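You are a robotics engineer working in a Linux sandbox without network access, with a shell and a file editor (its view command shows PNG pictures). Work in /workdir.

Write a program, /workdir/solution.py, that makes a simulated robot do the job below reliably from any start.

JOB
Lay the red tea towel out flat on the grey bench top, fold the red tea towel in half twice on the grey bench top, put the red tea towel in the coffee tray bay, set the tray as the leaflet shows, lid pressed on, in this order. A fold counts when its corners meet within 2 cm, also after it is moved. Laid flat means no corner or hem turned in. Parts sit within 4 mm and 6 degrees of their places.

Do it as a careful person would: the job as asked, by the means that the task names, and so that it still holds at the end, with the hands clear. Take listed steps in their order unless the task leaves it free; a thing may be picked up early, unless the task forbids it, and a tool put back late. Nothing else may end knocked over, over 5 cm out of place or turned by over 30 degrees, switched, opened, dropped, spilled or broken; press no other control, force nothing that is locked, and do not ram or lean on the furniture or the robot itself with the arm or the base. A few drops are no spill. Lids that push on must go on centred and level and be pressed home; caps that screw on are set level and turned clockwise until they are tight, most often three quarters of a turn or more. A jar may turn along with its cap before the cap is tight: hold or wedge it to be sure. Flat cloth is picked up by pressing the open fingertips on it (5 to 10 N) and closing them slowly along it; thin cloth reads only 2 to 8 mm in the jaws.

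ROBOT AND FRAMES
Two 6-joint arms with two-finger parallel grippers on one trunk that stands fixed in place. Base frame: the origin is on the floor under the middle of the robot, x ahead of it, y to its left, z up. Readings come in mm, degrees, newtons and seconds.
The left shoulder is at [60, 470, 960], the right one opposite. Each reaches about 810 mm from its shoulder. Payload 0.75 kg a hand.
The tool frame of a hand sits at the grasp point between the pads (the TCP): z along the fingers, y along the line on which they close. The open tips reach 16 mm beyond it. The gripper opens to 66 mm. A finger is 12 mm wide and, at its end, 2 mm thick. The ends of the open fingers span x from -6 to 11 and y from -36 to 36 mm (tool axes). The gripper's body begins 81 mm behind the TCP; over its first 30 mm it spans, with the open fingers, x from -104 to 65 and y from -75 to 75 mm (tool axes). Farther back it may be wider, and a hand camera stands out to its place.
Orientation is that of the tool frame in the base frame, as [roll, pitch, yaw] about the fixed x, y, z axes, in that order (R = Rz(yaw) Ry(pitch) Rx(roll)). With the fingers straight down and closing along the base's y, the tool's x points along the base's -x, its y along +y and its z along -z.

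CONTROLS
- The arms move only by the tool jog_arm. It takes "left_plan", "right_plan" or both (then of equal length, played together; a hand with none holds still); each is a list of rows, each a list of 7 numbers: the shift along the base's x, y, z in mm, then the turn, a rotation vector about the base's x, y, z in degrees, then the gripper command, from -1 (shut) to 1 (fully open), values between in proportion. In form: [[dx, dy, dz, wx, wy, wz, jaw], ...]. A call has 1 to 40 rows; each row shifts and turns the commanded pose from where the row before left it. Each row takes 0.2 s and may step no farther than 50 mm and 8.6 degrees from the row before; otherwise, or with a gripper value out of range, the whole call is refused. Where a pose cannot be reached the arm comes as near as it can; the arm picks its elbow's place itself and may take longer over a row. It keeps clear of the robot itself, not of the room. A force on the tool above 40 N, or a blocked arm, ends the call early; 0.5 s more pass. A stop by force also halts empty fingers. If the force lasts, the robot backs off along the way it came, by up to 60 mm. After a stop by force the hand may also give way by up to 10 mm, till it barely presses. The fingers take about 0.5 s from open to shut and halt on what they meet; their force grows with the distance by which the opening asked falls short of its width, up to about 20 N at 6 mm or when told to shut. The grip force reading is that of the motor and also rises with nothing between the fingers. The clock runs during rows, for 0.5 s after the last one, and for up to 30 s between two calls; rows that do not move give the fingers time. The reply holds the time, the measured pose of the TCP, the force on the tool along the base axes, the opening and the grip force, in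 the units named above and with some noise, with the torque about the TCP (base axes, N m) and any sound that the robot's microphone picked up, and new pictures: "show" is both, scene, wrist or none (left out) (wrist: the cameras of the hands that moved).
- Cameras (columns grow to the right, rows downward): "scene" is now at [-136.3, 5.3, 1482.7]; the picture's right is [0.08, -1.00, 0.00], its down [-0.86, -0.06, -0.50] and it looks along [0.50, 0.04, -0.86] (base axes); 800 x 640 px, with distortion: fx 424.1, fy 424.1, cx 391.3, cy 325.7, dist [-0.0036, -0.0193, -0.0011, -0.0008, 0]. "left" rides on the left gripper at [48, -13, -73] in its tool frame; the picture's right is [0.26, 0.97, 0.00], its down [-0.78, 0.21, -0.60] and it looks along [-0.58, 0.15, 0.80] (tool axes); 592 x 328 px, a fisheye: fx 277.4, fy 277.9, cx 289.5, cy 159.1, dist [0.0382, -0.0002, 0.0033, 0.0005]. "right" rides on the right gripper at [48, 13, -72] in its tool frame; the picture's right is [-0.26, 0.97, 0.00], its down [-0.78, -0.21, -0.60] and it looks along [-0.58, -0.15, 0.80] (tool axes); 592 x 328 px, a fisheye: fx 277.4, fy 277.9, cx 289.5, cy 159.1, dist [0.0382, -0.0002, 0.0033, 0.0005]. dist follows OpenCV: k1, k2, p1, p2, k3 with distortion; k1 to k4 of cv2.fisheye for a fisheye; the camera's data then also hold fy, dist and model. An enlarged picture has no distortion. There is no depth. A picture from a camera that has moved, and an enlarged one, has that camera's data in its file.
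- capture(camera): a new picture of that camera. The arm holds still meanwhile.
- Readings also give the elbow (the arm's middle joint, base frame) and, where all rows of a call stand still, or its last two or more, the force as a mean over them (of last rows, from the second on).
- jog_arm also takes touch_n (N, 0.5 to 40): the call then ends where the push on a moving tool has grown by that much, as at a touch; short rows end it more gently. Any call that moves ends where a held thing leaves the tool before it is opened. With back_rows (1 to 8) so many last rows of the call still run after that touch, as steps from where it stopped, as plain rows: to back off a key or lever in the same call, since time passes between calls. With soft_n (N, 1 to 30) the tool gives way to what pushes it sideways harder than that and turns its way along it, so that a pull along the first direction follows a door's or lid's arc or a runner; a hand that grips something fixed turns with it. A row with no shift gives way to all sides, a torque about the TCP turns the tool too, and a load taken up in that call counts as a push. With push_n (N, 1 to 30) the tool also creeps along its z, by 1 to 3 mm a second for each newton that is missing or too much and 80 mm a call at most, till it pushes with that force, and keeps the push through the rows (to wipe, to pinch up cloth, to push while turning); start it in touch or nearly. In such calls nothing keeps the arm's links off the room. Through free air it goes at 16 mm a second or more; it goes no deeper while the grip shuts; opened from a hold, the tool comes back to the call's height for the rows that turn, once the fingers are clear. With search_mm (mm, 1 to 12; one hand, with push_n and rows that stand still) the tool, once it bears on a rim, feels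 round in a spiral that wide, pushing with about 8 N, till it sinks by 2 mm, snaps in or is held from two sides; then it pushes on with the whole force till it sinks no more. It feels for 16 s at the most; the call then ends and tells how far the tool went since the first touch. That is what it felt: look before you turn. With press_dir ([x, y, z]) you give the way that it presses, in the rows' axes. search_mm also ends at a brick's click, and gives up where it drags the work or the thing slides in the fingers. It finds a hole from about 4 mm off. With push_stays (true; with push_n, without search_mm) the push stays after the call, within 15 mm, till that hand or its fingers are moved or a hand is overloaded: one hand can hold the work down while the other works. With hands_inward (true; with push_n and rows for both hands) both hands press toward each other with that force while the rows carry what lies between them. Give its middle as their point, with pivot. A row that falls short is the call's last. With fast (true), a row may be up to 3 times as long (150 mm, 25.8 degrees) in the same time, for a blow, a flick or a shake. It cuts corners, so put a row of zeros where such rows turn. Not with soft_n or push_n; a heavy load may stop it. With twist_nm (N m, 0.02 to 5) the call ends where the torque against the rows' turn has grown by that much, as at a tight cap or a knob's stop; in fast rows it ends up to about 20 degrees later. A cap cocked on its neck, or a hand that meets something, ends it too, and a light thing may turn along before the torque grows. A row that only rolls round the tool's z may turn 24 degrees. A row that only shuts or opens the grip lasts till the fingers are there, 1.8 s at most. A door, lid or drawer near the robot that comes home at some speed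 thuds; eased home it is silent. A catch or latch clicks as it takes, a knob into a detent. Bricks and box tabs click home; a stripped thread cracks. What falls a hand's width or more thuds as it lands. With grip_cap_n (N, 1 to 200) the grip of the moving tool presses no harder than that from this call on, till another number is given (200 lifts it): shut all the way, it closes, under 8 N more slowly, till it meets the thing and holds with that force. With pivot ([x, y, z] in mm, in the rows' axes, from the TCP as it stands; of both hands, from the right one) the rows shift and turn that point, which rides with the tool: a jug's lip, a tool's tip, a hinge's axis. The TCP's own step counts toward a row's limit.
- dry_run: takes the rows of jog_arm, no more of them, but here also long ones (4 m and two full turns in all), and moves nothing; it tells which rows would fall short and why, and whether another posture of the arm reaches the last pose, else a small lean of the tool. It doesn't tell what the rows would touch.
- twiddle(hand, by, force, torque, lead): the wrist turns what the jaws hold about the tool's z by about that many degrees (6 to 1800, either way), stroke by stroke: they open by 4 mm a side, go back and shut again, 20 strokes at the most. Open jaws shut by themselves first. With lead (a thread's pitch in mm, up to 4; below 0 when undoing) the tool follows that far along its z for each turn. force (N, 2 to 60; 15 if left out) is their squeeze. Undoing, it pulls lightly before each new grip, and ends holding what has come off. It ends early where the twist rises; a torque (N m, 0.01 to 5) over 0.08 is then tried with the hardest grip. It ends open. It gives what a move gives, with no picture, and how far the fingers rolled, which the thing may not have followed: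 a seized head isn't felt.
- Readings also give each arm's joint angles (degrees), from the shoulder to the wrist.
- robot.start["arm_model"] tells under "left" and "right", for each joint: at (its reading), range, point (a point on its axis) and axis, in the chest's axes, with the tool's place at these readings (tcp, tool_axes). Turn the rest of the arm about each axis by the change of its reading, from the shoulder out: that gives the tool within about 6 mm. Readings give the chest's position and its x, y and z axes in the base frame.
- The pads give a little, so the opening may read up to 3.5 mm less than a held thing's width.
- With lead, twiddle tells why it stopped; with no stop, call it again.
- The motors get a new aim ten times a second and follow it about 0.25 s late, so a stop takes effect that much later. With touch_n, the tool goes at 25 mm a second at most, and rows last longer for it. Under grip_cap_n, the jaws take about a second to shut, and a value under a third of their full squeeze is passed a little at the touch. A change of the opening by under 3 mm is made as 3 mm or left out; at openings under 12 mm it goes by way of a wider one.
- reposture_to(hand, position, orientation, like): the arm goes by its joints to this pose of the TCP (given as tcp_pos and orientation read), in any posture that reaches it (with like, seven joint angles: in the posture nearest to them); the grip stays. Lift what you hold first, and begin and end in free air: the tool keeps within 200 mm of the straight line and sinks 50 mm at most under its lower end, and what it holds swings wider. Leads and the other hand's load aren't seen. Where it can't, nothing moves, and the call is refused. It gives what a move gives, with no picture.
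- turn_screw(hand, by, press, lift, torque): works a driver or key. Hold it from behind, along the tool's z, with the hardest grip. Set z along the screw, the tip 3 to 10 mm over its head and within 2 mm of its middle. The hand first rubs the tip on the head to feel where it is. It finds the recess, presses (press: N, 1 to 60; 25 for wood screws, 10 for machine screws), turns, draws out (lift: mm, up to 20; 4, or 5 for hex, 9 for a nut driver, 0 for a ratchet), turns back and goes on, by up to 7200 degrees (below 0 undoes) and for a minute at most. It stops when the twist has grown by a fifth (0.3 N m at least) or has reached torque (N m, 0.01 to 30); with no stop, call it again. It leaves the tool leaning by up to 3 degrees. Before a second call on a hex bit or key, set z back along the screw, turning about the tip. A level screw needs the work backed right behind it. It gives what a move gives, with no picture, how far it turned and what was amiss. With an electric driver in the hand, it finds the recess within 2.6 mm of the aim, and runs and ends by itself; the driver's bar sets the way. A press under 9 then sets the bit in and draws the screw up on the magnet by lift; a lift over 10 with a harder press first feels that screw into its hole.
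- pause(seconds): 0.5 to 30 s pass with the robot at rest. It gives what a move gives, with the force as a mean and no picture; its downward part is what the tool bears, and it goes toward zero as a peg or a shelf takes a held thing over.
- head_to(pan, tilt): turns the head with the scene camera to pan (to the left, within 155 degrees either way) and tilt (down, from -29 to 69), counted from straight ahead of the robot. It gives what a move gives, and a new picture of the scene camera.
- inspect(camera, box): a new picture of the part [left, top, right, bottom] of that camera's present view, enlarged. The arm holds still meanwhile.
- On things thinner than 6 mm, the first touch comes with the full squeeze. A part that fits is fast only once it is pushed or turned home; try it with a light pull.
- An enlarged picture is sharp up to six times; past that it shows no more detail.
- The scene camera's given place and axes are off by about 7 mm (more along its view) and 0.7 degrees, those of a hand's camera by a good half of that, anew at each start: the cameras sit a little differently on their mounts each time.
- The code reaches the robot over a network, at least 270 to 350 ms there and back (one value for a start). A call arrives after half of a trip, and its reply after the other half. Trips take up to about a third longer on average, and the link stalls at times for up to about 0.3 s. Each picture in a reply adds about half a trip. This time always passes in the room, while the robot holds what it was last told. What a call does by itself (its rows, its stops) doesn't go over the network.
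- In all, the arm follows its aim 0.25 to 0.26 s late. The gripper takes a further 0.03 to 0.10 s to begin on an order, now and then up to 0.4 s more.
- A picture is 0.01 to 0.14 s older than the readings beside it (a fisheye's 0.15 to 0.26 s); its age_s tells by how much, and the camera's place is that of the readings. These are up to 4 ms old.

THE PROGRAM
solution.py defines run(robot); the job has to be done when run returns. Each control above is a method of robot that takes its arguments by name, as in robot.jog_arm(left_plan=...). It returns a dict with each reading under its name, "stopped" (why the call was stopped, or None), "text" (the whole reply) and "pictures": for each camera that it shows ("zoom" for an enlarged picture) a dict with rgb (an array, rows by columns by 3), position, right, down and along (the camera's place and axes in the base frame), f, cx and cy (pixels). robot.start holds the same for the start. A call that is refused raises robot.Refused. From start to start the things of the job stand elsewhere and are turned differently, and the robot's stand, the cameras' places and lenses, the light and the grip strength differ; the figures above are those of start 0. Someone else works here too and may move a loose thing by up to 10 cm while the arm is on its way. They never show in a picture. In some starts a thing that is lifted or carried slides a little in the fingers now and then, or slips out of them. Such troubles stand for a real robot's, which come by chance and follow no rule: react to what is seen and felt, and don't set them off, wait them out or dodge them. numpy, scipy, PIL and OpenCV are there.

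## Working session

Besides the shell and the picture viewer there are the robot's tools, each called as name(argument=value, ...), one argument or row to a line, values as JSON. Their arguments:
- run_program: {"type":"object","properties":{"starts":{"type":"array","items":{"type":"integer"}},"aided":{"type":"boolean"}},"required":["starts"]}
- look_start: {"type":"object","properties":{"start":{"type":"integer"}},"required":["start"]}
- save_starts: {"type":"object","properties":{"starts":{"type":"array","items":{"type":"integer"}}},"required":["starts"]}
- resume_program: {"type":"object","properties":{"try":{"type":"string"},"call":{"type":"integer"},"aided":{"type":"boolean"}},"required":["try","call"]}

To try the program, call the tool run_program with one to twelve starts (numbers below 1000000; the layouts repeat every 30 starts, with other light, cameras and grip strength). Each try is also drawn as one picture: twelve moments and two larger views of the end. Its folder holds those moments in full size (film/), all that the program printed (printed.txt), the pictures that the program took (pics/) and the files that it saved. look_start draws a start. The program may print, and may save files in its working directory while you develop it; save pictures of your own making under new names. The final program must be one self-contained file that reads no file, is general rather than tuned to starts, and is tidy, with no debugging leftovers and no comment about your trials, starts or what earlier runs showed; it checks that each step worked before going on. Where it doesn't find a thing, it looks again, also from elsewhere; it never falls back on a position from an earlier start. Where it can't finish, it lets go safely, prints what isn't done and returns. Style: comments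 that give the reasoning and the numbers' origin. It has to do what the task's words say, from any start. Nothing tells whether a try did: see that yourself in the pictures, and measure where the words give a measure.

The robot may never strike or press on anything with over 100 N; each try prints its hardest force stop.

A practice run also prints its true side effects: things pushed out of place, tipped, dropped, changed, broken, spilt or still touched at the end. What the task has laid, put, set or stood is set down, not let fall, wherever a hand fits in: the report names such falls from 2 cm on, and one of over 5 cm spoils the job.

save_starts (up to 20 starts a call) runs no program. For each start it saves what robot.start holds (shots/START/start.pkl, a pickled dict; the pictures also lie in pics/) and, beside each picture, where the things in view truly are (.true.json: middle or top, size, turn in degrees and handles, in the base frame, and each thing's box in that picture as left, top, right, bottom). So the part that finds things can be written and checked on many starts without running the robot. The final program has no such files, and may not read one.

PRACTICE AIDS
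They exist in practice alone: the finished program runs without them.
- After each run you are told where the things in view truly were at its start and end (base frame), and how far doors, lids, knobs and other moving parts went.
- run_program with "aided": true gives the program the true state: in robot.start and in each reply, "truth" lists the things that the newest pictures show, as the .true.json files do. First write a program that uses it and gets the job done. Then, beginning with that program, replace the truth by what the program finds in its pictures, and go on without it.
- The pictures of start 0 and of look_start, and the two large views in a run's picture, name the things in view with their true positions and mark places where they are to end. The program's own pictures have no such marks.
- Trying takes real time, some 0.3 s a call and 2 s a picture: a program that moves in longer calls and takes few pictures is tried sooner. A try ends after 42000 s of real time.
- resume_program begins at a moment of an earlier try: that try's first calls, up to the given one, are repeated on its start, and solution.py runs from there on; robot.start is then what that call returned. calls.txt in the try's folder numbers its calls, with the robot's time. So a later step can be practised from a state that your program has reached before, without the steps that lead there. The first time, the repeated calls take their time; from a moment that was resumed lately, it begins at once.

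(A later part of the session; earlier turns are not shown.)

```bash
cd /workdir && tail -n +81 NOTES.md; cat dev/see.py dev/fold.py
```

```text
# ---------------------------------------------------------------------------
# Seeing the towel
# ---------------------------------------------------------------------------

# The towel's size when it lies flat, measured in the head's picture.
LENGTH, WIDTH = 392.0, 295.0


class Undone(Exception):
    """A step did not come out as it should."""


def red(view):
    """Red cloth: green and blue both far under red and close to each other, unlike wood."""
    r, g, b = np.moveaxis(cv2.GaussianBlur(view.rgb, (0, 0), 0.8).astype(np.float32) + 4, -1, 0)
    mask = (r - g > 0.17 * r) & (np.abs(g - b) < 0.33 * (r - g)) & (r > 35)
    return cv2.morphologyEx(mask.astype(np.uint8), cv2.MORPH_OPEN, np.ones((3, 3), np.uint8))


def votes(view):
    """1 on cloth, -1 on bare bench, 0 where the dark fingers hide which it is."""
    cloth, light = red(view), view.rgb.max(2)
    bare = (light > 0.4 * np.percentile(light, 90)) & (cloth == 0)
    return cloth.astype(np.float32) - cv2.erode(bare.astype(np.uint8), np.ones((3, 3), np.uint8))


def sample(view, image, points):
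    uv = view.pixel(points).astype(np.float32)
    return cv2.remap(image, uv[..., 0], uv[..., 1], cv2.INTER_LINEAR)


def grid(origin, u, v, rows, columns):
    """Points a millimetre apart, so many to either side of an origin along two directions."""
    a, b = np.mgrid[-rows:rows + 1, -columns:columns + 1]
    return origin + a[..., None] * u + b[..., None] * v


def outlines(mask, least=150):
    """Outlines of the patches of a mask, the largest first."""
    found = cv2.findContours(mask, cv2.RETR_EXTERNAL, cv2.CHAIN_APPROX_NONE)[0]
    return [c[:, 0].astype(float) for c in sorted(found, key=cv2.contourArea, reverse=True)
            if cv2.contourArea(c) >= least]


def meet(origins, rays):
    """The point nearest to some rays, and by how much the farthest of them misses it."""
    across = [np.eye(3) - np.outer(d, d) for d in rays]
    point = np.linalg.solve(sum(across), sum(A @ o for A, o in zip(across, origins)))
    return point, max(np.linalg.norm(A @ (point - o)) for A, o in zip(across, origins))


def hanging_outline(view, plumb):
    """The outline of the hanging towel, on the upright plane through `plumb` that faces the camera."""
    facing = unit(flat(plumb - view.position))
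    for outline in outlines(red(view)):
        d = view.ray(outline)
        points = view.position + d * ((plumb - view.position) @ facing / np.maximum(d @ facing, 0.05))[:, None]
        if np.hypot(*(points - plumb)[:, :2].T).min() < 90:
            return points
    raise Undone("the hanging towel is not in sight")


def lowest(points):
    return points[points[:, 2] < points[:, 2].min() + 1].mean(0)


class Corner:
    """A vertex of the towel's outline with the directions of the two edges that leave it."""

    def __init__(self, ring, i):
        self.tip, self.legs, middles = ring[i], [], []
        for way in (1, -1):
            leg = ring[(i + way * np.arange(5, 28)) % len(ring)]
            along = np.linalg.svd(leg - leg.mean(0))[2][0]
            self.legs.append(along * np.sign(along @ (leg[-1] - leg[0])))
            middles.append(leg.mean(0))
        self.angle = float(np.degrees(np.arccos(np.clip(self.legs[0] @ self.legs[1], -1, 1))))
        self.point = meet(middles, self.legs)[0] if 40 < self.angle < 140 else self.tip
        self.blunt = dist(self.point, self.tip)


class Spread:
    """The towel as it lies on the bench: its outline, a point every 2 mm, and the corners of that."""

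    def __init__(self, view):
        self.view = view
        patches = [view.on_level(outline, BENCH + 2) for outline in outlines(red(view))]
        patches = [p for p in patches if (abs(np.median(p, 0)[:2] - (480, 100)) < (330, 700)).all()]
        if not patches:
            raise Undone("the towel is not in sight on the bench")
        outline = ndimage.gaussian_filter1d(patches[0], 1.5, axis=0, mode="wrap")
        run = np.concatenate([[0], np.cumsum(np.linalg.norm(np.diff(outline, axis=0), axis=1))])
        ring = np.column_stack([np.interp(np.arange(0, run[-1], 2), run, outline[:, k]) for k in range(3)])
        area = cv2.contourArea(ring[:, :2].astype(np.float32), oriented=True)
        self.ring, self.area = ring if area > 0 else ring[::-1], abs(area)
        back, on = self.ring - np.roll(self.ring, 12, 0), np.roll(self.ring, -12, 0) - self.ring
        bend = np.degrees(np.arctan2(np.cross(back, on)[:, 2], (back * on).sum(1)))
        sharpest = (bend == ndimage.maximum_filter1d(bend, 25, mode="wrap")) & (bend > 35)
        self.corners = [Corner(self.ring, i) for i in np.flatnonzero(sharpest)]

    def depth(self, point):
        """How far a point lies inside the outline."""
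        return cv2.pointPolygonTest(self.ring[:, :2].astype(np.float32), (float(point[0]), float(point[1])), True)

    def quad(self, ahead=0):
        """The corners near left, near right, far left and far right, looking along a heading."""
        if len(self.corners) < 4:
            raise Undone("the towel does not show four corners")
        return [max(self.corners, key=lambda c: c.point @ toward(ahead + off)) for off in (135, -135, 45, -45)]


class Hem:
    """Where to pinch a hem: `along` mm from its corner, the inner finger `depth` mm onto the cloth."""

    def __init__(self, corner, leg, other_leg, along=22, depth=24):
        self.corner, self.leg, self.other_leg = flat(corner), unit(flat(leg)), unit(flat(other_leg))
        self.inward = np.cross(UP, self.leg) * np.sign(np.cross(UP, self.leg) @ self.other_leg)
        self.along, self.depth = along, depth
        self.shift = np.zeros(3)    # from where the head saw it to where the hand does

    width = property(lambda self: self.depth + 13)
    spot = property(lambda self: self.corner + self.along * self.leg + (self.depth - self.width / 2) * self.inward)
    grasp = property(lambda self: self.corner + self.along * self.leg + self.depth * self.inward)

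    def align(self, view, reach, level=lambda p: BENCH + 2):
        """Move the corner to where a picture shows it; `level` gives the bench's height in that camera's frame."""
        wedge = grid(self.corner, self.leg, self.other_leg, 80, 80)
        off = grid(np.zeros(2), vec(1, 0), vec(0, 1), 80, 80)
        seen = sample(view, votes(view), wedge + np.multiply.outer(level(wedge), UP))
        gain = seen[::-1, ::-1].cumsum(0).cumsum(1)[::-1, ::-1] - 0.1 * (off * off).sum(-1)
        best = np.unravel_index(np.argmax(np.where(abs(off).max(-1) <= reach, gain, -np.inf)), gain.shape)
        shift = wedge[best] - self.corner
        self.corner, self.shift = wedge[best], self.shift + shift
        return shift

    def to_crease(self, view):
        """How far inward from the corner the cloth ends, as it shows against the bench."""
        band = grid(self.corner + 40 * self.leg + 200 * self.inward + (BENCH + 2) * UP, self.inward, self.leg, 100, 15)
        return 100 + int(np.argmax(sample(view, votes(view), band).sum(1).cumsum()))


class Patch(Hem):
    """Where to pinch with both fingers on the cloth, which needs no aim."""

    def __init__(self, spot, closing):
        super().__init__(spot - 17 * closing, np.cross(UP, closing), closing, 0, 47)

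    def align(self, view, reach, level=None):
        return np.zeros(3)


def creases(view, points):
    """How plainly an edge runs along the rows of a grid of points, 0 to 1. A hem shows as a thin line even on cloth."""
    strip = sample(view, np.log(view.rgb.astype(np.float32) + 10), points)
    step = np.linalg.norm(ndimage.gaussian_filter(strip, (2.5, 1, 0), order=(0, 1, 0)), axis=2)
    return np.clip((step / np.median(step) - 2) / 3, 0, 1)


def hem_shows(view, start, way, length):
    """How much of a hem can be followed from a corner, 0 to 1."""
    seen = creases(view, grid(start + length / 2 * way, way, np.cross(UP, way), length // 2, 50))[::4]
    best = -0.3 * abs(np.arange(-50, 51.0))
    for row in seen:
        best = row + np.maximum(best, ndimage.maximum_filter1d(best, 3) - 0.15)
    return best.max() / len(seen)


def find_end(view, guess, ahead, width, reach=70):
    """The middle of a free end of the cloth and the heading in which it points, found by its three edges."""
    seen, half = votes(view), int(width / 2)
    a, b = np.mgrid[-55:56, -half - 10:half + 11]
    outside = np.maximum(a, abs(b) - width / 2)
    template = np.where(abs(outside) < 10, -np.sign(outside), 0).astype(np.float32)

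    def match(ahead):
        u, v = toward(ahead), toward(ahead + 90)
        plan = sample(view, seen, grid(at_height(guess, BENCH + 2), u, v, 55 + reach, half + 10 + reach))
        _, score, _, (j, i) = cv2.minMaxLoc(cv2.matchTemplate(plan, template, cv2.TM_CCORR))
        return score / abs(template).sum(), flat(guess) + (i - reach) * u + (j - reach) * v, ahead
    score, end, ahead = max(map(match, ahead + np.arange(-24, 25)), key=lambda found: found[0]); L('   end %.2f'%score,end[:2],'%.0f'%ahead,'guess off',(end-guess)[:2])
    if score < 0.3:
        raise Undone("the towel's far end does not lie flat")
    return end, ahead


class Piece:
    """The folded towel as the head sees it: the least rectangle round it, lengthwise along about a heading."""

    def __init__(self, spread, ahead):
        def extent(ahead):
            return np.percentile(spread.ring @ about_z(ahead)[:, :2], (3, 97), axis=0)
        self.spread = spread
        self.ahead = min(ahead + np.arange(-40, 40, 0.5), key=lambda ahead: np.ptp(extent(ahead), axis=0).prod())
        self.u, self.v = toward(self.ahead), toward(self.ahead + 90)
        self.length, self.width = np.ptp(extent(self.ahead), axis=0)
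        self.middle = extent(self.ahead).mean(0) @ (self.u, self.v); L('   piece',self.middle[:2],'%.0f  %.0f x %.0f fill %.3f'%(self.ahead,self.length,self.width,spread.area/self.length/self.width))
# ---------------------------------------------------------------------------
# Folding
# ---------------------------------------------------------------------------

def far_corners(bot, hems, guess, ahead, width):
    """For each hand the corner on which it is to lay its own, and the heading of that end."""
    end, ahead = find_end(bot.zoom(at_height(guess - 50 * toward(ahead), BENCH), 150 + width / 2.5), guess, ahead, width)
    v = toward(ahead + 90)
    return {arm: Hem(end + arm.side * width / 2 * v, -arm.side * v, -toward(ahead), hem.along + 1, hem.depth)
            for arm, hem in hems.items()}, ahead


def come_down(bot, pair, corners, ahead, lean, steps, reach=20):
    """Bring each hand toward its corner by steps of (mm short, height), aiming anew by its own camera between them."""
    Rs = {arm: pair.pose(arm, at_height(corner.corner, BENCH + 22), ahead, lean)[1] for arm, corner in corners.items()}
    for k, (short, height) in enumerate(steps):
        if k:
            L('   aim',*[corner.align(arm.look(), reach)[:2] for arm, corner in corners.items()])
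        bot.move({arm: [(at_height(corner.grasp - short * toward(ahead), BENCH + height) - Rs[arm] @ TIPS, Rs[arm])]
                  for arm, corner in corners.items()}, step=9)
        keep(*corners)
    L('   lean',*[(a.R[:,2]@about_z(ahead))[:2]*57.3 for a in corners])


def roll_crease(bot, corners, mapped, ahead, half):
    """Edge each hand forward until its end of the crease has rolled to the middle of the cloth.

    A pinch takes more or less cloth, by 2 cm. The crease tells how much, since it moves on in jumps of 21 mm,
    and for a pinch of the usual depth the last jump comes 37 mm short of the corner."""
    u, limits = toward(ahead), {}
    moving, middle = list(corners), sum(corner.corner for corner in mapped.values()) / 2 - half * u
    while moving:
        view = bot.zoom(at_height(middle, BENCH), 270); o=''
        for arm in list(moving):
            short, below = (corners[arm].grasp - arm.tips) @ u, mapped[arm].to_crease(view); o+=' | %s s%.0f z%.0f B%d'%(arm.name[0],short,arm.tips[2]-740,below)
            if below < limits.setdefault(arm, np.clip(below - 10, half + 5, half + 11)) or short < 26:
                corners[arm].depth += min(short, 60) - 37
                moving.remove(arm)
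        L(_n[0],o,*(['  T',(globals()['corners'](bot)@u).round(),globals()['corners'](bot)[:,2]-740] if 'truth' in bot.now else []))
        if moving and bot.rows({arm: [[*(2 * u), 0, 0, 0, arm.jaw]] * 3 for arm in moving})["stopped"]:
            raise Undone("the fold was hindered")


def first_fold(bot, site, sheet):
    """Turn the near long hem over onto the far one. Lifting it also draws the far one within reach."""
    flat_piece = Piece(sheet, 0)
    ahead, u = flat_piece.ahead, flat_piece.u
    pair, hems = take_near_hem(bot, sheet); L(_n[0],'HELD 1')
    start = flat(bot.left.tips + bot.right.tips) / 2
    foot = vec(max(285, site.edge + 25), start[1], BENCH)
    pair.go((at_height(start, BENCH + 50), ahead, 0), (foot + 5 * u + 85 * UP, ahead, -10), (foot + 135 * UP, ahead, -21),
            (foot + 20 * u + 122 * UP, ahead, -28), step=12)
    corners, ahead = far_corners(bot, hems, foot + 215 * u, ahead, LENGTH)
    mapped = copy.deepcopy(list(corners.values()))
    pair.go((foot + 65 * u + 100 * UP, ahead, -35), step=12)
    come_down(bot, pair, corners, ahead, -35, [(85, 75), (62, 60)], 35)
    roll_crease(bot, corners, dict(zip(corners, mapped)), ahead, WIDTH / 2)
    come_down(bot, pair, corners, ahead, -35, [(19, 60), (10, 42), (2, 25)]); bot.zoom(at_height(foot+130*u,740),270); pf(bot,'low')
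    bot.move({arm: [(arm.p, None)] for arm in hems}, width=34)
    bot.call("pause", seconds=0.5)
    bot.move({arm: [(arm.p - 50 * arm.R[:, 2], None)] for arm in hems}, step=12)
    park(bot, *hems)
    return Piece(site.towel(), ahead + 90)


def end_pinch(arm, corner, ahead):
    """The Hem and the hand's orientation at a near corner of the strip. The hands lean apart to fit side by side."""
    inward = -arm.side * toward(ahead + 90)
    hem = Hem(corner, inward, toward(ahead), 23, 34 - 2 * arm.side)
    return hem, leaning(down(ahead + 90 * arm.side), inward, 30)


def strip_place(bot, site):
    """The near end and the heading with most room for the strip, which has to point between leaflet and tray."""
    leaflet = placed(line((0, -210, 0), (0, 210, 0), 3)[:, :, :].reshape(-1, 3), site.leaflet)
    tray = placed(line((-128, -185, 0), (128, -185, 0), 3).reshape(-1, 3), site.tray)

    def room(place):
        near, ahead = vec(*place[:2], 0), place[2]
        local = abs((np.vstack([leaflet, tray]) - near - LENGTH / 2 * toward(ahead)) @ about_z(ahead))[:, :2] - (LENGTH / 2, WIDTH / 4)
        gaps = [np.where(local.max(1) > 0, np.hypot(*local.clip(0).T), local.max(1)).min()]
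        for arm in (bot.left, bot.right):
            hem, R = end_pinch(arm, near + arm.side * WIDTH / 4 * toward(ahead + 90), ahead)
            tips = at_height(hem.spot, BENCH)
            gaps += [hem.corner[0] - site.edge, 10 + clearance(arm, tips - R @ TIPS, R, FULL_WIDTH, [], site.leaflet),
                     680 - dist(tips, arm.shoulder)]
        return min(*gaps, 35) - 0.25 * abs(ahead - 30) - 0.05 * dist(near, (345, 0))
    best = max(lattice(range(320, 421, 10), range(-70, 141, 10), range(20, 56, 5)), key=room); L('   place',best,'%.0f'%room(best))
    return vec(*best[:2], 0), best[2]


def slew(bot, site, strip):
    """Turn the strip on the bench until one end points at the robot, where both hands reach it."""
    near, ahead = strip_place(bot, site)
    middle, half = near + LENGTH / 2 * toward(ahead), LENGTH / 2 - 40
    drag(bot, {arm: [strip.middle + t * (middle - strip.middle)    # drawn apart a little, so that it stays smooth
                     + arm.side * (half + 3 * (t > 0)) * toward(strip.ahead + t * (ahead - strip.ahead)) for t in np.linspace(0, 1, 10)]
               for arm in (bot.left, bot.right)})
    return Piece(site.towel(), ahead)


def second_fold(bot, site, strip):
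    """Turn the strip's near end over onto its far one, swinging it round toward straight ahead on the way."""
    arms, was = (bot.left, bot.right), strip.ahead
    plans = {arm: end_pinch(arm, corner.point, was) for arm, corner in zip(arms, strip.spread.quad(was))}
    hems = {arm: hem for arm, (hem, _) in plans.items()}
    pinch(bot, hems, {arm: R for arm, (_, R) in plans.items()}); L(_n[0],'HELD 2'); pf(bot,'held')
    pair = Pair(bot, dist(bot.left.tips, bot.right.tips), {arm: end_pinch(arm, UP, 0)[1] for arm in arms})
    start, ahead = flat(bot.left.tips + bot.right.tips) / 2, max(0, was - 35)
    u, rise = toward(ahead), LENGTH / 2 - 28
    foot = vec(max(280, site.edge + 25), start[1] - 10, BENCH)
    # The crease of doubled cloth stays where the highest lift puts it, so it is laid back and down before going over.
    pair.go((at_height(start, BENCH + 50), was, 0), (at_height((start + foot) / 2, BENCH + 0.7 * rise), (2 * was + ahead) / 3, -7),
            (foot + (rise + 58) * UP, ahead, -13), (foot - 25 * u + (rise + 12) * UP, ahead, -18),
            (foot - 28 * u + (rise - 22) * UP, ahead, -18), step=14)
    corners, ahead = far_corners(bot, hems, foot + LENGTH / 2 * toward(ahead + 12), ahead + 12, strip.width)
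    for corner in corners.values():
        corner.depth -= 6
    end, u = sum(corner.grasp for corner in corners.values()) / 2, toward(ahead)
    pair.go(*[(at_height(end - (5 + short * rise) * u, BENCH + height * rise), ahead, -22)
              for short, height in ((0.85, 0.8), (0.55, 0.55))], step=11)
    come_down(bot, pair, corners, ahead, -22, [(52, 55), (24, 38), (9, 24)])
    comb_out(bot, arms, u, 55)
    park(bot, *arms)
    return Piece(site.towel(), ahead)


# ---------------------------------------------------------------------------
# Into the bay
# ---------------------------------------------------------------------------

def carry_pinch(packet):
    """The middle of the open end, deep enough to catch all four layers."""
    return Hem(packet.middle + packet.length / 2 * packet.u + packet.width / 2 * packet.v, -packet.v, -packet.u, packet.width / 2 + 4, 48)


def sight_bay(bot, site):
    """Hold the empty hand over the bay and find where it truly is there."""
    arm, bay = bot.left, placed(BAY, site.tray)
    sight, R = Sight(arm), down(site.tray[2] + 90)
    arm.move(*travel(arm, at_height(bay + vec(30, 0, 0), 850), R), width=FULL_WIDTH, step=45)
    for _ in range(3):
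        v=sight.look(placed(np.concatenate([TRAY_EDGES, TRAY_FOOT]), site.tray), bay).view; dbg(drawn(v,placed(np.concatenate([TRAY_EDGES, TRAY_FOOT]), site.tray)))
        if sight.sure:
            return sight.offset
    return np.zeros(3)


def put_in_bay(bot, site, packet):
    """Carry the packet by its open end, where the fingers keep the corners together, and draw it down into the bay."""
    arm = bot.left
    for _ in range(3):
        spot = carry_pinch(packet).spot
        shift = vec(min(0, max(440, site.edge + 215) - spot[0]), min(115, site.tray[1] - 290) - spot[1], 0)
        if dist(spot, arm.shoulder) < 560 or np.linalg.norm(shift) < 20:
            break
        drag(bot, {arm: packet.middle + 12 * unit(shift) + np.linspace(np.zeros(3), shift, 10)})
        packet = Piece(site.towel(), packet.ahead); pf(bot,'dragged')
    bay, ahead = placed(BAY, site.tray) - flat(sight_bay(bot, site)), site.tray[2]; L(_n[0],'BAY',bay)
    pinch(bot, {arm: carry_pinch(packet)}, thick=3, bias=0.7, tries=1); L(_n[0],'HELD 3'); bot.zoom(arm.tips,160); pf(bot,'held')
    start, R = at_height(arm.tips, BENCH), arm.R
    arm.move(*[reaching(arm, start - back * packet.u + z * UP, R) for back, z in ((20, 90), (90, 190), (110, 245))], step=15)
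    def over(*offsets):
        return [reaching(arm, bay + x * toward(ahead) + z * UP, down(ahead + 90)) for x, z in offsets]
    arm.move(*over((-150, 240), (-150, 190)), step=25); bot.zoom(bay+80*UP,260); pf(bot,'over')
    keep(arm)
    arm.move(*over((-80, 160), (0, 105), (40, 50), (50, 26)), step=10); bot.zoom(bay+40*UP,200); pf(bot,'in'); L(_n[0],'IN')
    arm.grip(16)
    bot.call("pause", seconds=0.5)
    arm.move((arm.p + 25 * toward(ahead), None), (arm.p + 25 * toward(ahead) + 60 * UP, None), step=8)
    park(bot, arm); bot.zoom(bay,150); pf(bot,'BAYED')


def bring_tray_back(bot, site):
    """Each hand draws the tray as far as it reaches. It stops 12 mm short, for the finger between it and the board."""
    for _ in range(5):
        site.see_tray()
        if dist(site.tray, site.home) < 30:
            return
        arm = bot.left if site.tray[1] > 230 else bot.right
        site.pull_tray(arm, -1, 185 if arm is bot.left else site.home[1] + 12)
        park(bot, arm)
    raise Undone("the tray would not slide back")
```

```bash
cd /workdir && cat dev/spread.py dev/dbg.py dev/e1.py dev/e2.py dev/e.py dev/wrap.py
```

```text
# ---------------------------------------------------------------------------
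# The work place
# ---------------------------------------------------------------------------

class Site:
    """The tray, the leaflet, and the patch of bench where the towel is worked.

    Both hands reach the bench only where the tray stands, so the tray goes to the left for that time."""

    def __init__(self, bot):
        self.bot = bot
        park(bot, bot.left, bot.right)
        bot.call("head_to", pan=-5, tilt=50)
        edges = Edges(bot.scene)
        tray, merit = search(edges, TRAY_EDGES, lattice(range(330, 560, 8), range(-250, 150, 8), range(-8, 9, 4)), [5, 5, 2])
        self.home = self.tray = calibrate_scene(bot, tray)
        bot.call("head_to", pan=8, tilt=47)
        self.leaflet, merit = search(Edges(bot.scene), LEAFLET_EDGES, self.home * (1, 1, 0)
                                     + lattice(range(130, 330, 8), range(-220, 60, 8), range(-12, 13, 3)), [5, 5, 2])
        x, y, _ = self.home
        self.edge = x - 150 - self.bench_beyond(vec(x - 150, y + 100, BENCH), -AHEAD)
        self.aside = y + np.clip(self.bench_beyond(vec(x + 170, y + 300, BENCH), toward(90)) + 120, 400, 545)
        # The near hem lies where the hands clear the platform, and the far one keeps off the leaflet's foot.
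        self.near = max(self.edge + 25, min(290, self.leaflet[0] - 50 - WIDTH))
        self.middle = float(np.clip(0, y + 35, self.aside - 185 - LENGTH / 2 - 30))
        L('site',self.home,self.leaflet,'%.2f edge %.0f aside %.0f near %.0f middle %.0f'%(merit,self.edge,self.aside-y,self.near,self.middle))

    def bench_beyond(self, start, way):
        """How far the pale bench top shows from a point on it in a direction."""
        view = self.bot.scene
        band = grid(start + 300 * way, way, np.cross(UP, way), 300, 60)
        light = np.percentile(sample(view, view.rgb.min(2).astype(np.float32), band), 80, axis=1)
        return float(np.count_nonzero(light > 0.62 * np.percentile(light[:200], 90)))

    def towel(self):
        """The towel as the head sees it: first anywhere on the bench, then enlarged."""
        self.bot.call("capture", camera="scene")
        ring = Spread(self.bot.scene).ring
        pixels = self.bot.scene.pixel(ring)
        return Spread(self.bot.zoom((ring.min(0) + ring.max(0)) / 2, (np.ptp(pixels, axis=0) * (1, 1.25)).max() + 60))

    def pull_tray(self, arm, wall, y):
        """Draw the tray along by the left (1) or the right (-1) wall until its middle is at y. Pushed, it would slew."""
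        start = at_height(placed(vec(0, 182.5 * wall, 0), self.tray), 757)
        end = vec(self.home[0], y + 182.5 * wall, 759)
        def pose(tips):
            R = upright(arm, tips, toward(90), [0], 180)
            return tips - R @ TIPS, R
        arm.move(*travel(arm, *pose(start + 45 * UP)), width=56, step=45)
        arm.settle(*pose(start + 25 * UP), within=3, tries=2)
        arm.go(*pose(start), step=12)
        arm.grip(0); w=arm.width
        if arm.width > 3:
            arm.move(*[pose(tips) for tips in np.linspace(start, end, 7)[1:]], step=20)
            self.tray = vec(self.home[0], arm.tips[1] - 182.5 * wall, 0)
        arm.grip(24)
        arm.go(arm.p + 45 * UP, step=15); L(_n[0],'  tray w',w,self.tray)

    def see_tray(self):
        self.bot.call("head_to", pan=8 + 25 * (self.tray[1] > 200), tilt=47)
        self.tray, m = find_tray(self.bot, self.tray); L('   tray seen',self.tray,'%.2f'%m)

    is_clear = property(lambda self: self.tray[1] > self.aside - 35)

    def clear(self):
        """Take the tray aside."""
        for _ in range(4):
            if self.is_clear:
                return
            self.pull_tray(self.bot.left, 1, self.aside)
            park(self.bot, self.bot.left)
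            self.see_tray()
            self.bot.call("head_to", pan=8, tilt=47)
        raise Undone("the tray would not slide aside")


# ---------------------------------------------------------------------------
# Laying the towel out
# ---------------------------------------------------------------------------

def pick_up(bot, site):
    """Pinch the towel wherever it lies. Returns the hand that holds it."""
    for attempt in range(6):
        heap = site.towel()
        spots = heap.ring.mean(0) + RANDOM.normal(0, 25 + 10 * attempt, (30, 3)) * (1, 1, 0)
        spot = max(spots, key=lambda p: min(heap.depth(p), 45) - 0.2 * dist(p, (400, p[1])))
        arm = bot.left if spot[1] > -40 else bot.right
        try:
            pinch(bot, {arm: Patch(spot, toward(arm.bearing(spot) + 90 + (0, 35, -35)[attempt % 3]))}, thick=2, tries=1)
            return arm
        except Undone:
            arm.grip(FULL_WIDTH)
            park(bot, arm)
    raise Undone("the towel could not be picked up")


def take_diagonal(bot, site, holder):
    """Get two opposite corners into the hands. What hangs lowest is a corner, and from there the opposite one."""
    holder.go(*reaching(holder, at_height(holder.tips, max(holder.tips[2], 1020)), holder.R), step=25)
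    p = vec(380, np.clip(holder.p[1], -60, 280), 1350)
    holder.swing(p, holder.radial(p, 10), step=30)
    keep(holder)
    for _ in range(6):
        taker = bot.right if holder is bot.left else bot.left
        if holder is bot.right:
            site.clear()
        taker.swing(*wait_pose(taker), step=45, width=FULL_WIDTH)
        for twist, deeper in ((0, -4), (22, 6), (-20, -14), (10, 0)):
            length = catch(bot, taker, holder, twist, deeper)
            if length:
                break
        else:
            break
        if length > LENGTH - 5 and site.is_clear:
            return
        hand_over(bot, holder, taker)
        holder = taker
    raise Undone("two opposite corners could not be caught")


def lay_triangle(bot, site):
    """Stretch the diagonal and lay it down, both halves trailing."""
    arms = bot.left, bot.right
    x, y = max(site.near, 290), max(site.middle, site.home[1] + 75)
    ways = {arm: vec(350, y + 130 * arm.side, 1200) for arm in arms}
    bot.move({arm: arm.arc(p, arm.radial(p, 25, -125 * arm.side)) for arm, p in ways.items()}, step=25)
    pair = Pair(bot, 455, {arm: down(-90 * arm.side) for arm in arms})
    bot.move({arm: arm.arc(*pair.pose(arm, vec(x + 30, y + 160 * arm.side, 1085), 0, 25)) for arm in arms}, step=25)
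    pair.go((vec(x + 30, y, 1085), 0, 25), step=12); bot.zoom(vec(x+30,y,980),400)
    pair.go(*[(vec(x + dx, y, BENCH + z), 0, 25) for dx, z in ((-20, 250), (20, 200), (115, 115), (235, 35))], step=20)
    pair.span = 425     # let go under tension, the cloth would spring back in a heap
    pair.go((vec(x + 255, y, BENCH + 28), 0, 25), step=10)


def let_go(bot, arm):
    arm.grip(40)
    arm.move((arm.p + vec(0, 30 * arm.side, 10), None), (arm.p + vec(0, 30 * arm.side, 80), None))
    park(bot, arm)


def take_long_hem(bot, site):
    """Each tip of the triangle shares a long hem with the farther hand. The other hand takes the uppermost tip."""
    triangle, choices = site.towel(), []; pt(bot,'triangle')
    for tip in triangle.corners:
        keeper, arm = sorted((bot.left, bot.right), key=lambda arm: -dist(arm.tips, tip.point))
        legs = sorted(tip.legs, key=lambda leg: -leg @ (keeper.tips - tip.point))
        if 60 < tip.angle < 120 and tip.point[0] < keeper.tips[0] - 110 and 0.72 < dist(keeper.tips, tip.point) / LENGTH < 1.05:
            choices.append((hem_shows(triangle.view, tip.point, legs[0], 230), keeper, arm, Hem(tip.point, *legs, depth=26))); L('   tip',tip.point[:2],'ang %.0f blunt %.0f d %.0f shows %.2f'%(tip.angle,tip.blunt,dist(keeper.tips,tip.point),choices[-1][0]))
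    shows, keeper, arm, hem = max(choices, key=lambda choice: choice[0], default=(0, None, None, None))
    if shows < 0.7:
        raise Undone("no tip of the triangle lies free")
    let_go(bot, arm)
    pinch(bot, {arm: hem})
    return Pair(bot, LENGTH - hem.along - 10, {either: down(90 * arm.side) for either in (arm, keeper)})


def lay_sheet(bot, site, pair):
    """Hang the towel from its long hem and draw it down onto the bench, away from the robot.

    The way starts shallow, which bends the bottom hem back before it bears weight and could tuck under."""
    hang, span = WIDTH - 24, pair.span
    def at(x, z, lean=15):
        return vec(site.near + x, site.middle, BENCH + z), 0, lean
    pair.span = span - 25
    pair.go(at(60, hang + 70), step=25)
    pair.span = span
    pair.go(at(-20, hang + 50), step=15); bot.zoom(vec(site.near-20,site.middle,920),400)
    pair.go(at(-63, hang + 30), at(-63, hang + 14), step=12)
    bot.call("pause", seconds=1)
    pair.go(at(40, hang - 32), at(hang - 22, 30, 10), at(hang - 4, 20, 10), step=15); bot.zoom(vec(430,site.middle,740),300)
    comb_out(bot, pair.arms, AHEAD, 36)
    park(bot, *pair.arms)


def flaws(sheet):
    """By how many mm the outline falls short of a flat towel's, at its worst corner or side."""
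    a, b, c, d = corners = sheet.quad()
    sides = [LENGTH - dist(a.point, b.point), LENGTH - dist(c.point, d.point), WIDTH - dist(a.point, c.point), WIDTH - dist(b.point, d.point)]
    L('   sides short',np.array(sides),'blunt',np.array([k.blunt for k in corners]),'ang',np.array([k.angle for k in corners]).round(),'area %.3f'%(sheet.area/LENGTH/WIDTH),len(sheet.corners))
    return max(*sides, *[1.5 * k.blunt for k in corners], 200 * (1 - sheet.area / LENGTH / WIDTH))


def take_near_hem(bot, sheet):
    """Pinch the near long hem at both of its corners."""
    a, b, _, _ = sheet.quad()
    if dist(a.point, b.point) < LENGTH - 60 or abs(heading(a.point - b.point) - 90) > 25:
        raise Undone("the near hem does not lie free")
    hems = {arm: Hem(c.point, *sorted(c.legs, key=lambda leg: leg[0]), along=22 + max(0, c.blunt - 5))
            for arm, c in ((bot.left, a), (bot.right, b))}
    pinch(bot, hems)
    return Pair(bot, LENGTH - 2 - sum(hem.along for hem in hems.values()), {arm: down(90 * arm.side) for arm in hems}), hems


def one_hand(bot):
    """After a mishap: free all hands but one that still holds the towel, and return that one."""
    holder = max((arm for arm in (bot.left, bot.right) if holding(arm)), key=lambda arm: RANDOM.random(), default=None)
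    for arm in (bot.left, bot.right):
        if arm is not holder:
            let_go(bot, arm)
    return holder


def lay_flat(bot, site, holder=None):
    """Laying by the near hem turns the towel over, so what was creased in the fingers then hangs free."""
    take_diagonal(bot, site, holder or pick_up(bot, site)); L(_n[0],'DIAGONAL',bot.now['clock'])
    lay_triangle(bot, site); L(_n[0],'TRIANGLE')
    pair = take_long_hem(bot, site); L(_n[0],'LONG HEM')
    for _ in range(4):
        lay_sheet(bot, site, pair)
        sheet = site.towel(); pt(bot,'SHEET')
        if flaws(sheet) < 11:
            return sheet
        pair, _ = take_near_hem(bot, sheet); L(_n[0],'NEAR HEM')
    raise Undone("the towel does not lie flat")
import pickle
np.set_printoptions(precision=1,suppress=True,linewidth=170)
_f=open('log.txt','w'); _n=[0]
def L(*a): print(*a,file=_f,flush=True)
_call=Bot.call
def _c(self,control,**k):
    r=_call(self,control,**k); _n[0]+=1
    if r.get('stopped'): L('   STOP',_n[0],r['stopped'][:100])
    for l in r['text'].split('\n'):
        if 'sound' in l or 'short' in l: L('   ',_n[0],l[:140])
    return r
Bot.call=_c
def st(a,tag=''): L(_n[0],tag,a.bot.now['clock'],a.name[0],'p',a.p,'F',a.force,'w',a.width,a.bot.now[a.name+'_grasp_force'])
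def towel(b):
    t=[x for x in b.now.get('truth',[]) if x['name']=='red tea towel']
    return t[0] if t else None
def pt(b,tag=''):
    t=towel(b); L(_n[0],tag,'t=%.0f'%b.now['clock'],t and ' '.join('%d,%d,%d'%(c[0],c[1],c[2]-740) for c in t['own_corners'])+' top %d open %.2f'%(t['top_z']-740,t['lies_open']))
def corners(b): return np.array(towel(b)['own_corners'],float) if towel(b) else np.zeros((4,3))
def near(b,p):
    C=corners(b); return flat(C[np.argmin(np.hypot(*(C-p)[:,:2].T))])
def thing(b,n): return [x for x in b.now['truth'] if x['name']==n][0]
def look(b,tag,yc=-30):
    v=b.zoom(vec(430,yc,740),400); s=Spread(v); pt(b,tag)
    L('  area %.0f'%(s.area/1000),[(c.point[:2].astype(int).tolist(),int(c.angle),int(c.blunt)) for c in s.corners]); return s
_k=[0]
def dbg(im): _k[0]+=1; cv2.imwrite('dbg%03d.png'%_k[0],im)
def show(v,item,curves=None):
    im=v.rgb[...,::-1].copy()
    for c,col in ((curves,(255,0,255)),(item.shape.outline(item.pose[None],v.position),(0,255,0))):
        if c is not None:
            for p in v.pixel(c).reshape(-1,2):
                if abs(p).max()<2000: cv2.circle(im,tuple(int(x) for x in p*16),12,col,-1,cv2.LINE_AA,4)
    _k[0]+=1; cv2.imwrite('dbg%03d_%03d.jpg'%(_k[0],_n[0]),im)
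def tr(b,item,goal):
    if 'truth' not in b.now: return
    T=[x for x in b.now['truth'] if x['name'] in('espresso cup','sugar pot','milk flask','sugar pot lid') and (x['name']=='sugar pot lid')==(item.kind=='lid')]; t=[x for x in b.now['truth'] if x['name']=='coffee tray']
    if not T or not t: return
    c=(item.top+item.foot)/2; x=min(T,key=lambda x:dist(x['centre'],c)); rings=placed(RINGS,[*t[0]['centre'][:2],t[0]['yaw']+90]); ring=min(rings,key=lambda r:dist(r,goal.top))
    tt=vec(*x['centre'])-at_height(ring,(goal.top+goal.foot)[2]/2); L('      true',tt,x['foot_top_z'] if item.kind=='lid' and 'foot_top_z' in x else '','tilt',x['tilt'],'%.0f'%item.tilt,'ERR',c-(goal.top+goal.foot)/2-tt)
def drawn(v,curves):
    im=v.rgb[...,::-1].copy()
    for p in np.nan_to_num(v.pixel(curves).reshape(-1,2)):
        if abs(p).max()<2000: cv2.circle(im,tuple(int(x) for x in p*16),12,(255,0,255),-1,cv2.LINE_AA,4)
    return im
def pf(b,tag='',*_):
    if 'truth' not in b.now: return
    if not towel(b) or tag in('held','down'): b.call('capture',camera='scene')
    t=towel(b)
    if not t: return
    C=corners(b); D=np.linalg.norm(C[:,None]-C,axis=2); o=np.sort(D[np.triu_indices(4,1)])
    y=[x for x in b.now['truth'] if x['name']=='coffee tray bay']; K=np.array(t['corners'])[:,:2]
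    L(_n[0],tag,'t=%.0f'%b.now['clock'],' '.join('%d,%d,%d'%(c[0],c[1],c[2]-740) for c in C),'top %d open %.2f'%(t['top_z']-740,t['lies_open']),'GAP',*(o[[0,1,5]].round() if o[5]<100 else o[:2].round()),*(['bay',K.min(0)-y[0]['top'][:2],K.max(0)-y[0]['top'][:2]] if y and tag[:3]=='BAY' else []))
SITES={265.4:([440.4,52.2,.4],[659.6,-27.5,-.1],218,290,87,[422.7,589.3,-6.4],-4),361.8:([489.2,-104.4,-.5],[711,-187.1,-1.7],268,293,0,[482.7,426,-2.9],-4.7),
882.6:([413.8,-43.5,-.6],[632.9,-121.3,-2],236,290,0,[412.9,515,-.3],11.6),408.8:([460,7.6,.7],[699.3,-87.2,-.3],237,290,43,[451.4,569.9,-1.8],4.7),
247.8:([397.1,-154.1,.3],[623.6,-242.8,-1.2],222,284,-21,[425.7,380.8,5.8],2.2),266.9:([447.5,-96.9,-.2],[675.8,-194.1,-2.1],225,290,0,[448.7,450.3,-1.2],10)}
def resumed(b):
    b.call('head_to',pan=8,tilt=47); t=np.array(thing(b,'coffee tray')['centre'][:2])
    home,leaflet,edge,near,middle,tray,e=min(SITES.values(),key=lambda s:dist(s[5],t))
    s=Site.__new__(Site); s.bot=b; s.home,s.leaflet,s.tray=vec(*home),vec(*leaflet),vec(*tray); s.edge,s.near,s.middle,s.aside=edge,near,middle,home[1]+545
    b.scene_error[2]=e; return s
def crease(view,end,h,width,half):
    u=toward(h); M=sample(view,votes(view),grid(at_height(end-half*u,BENCH+2),u,toward(h+90),60,int(width/2))); n=M.shape[1]
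    return np.array([half+60-int(np.argmin(M[:,k].sum(1).cumsum())) for k in (slice(n-45,n-15),slice(15,45))])
def run(robot):
    b=Bot(robot); site=Site(b); holder=None
    for k in range(3):
        try:
            lay_flat(b,site,holder); L('FLAT',_n[0],b.now['clock']); return
        except Undone as e:
            L(_n[0],'UNDONE',e); holder=one_hand(b)
def run(robot):
    b=Bot(robot); site=resumed(b)
    strip=first_fold(b,site,site.towel()); pf(b,'FOLD1')
    strip=slew(b,site,strip); pf(b,'SLEWED')
def run(robot):
    b=Bot(robot); E=Edges(b.scene)
    b.move({a:travel(a,vec(300,700*a.side,1040),down(a.bearing(vec(300,700*a.side,0))+180)) for a in (b.left,b.right)},step=45); b.call('head_to',pan=-5,tilt=50); E=Edges(b.scene)
    q,m=search(E,TRAY_EDGES,lattice(range(330,560,8),range(-250,150,8),(-8,-4,0,4,8)),[5,5,2])
    lf,m2=search(E,LEAFLET_EDGES,lattice(q[0]+np.arange(130,330,8),q[1]+np.arange(-220,60,8),range(-12,13,3)),[5,5,2]); L('tray',q,m,'leaflet',lf,m2)
    set_tray(b,q,lf)
_run=run
def run(robot):
    try: _run(robot)
    except Exception:
        import traceback; L(traceback.format_exc()[-900:])
```

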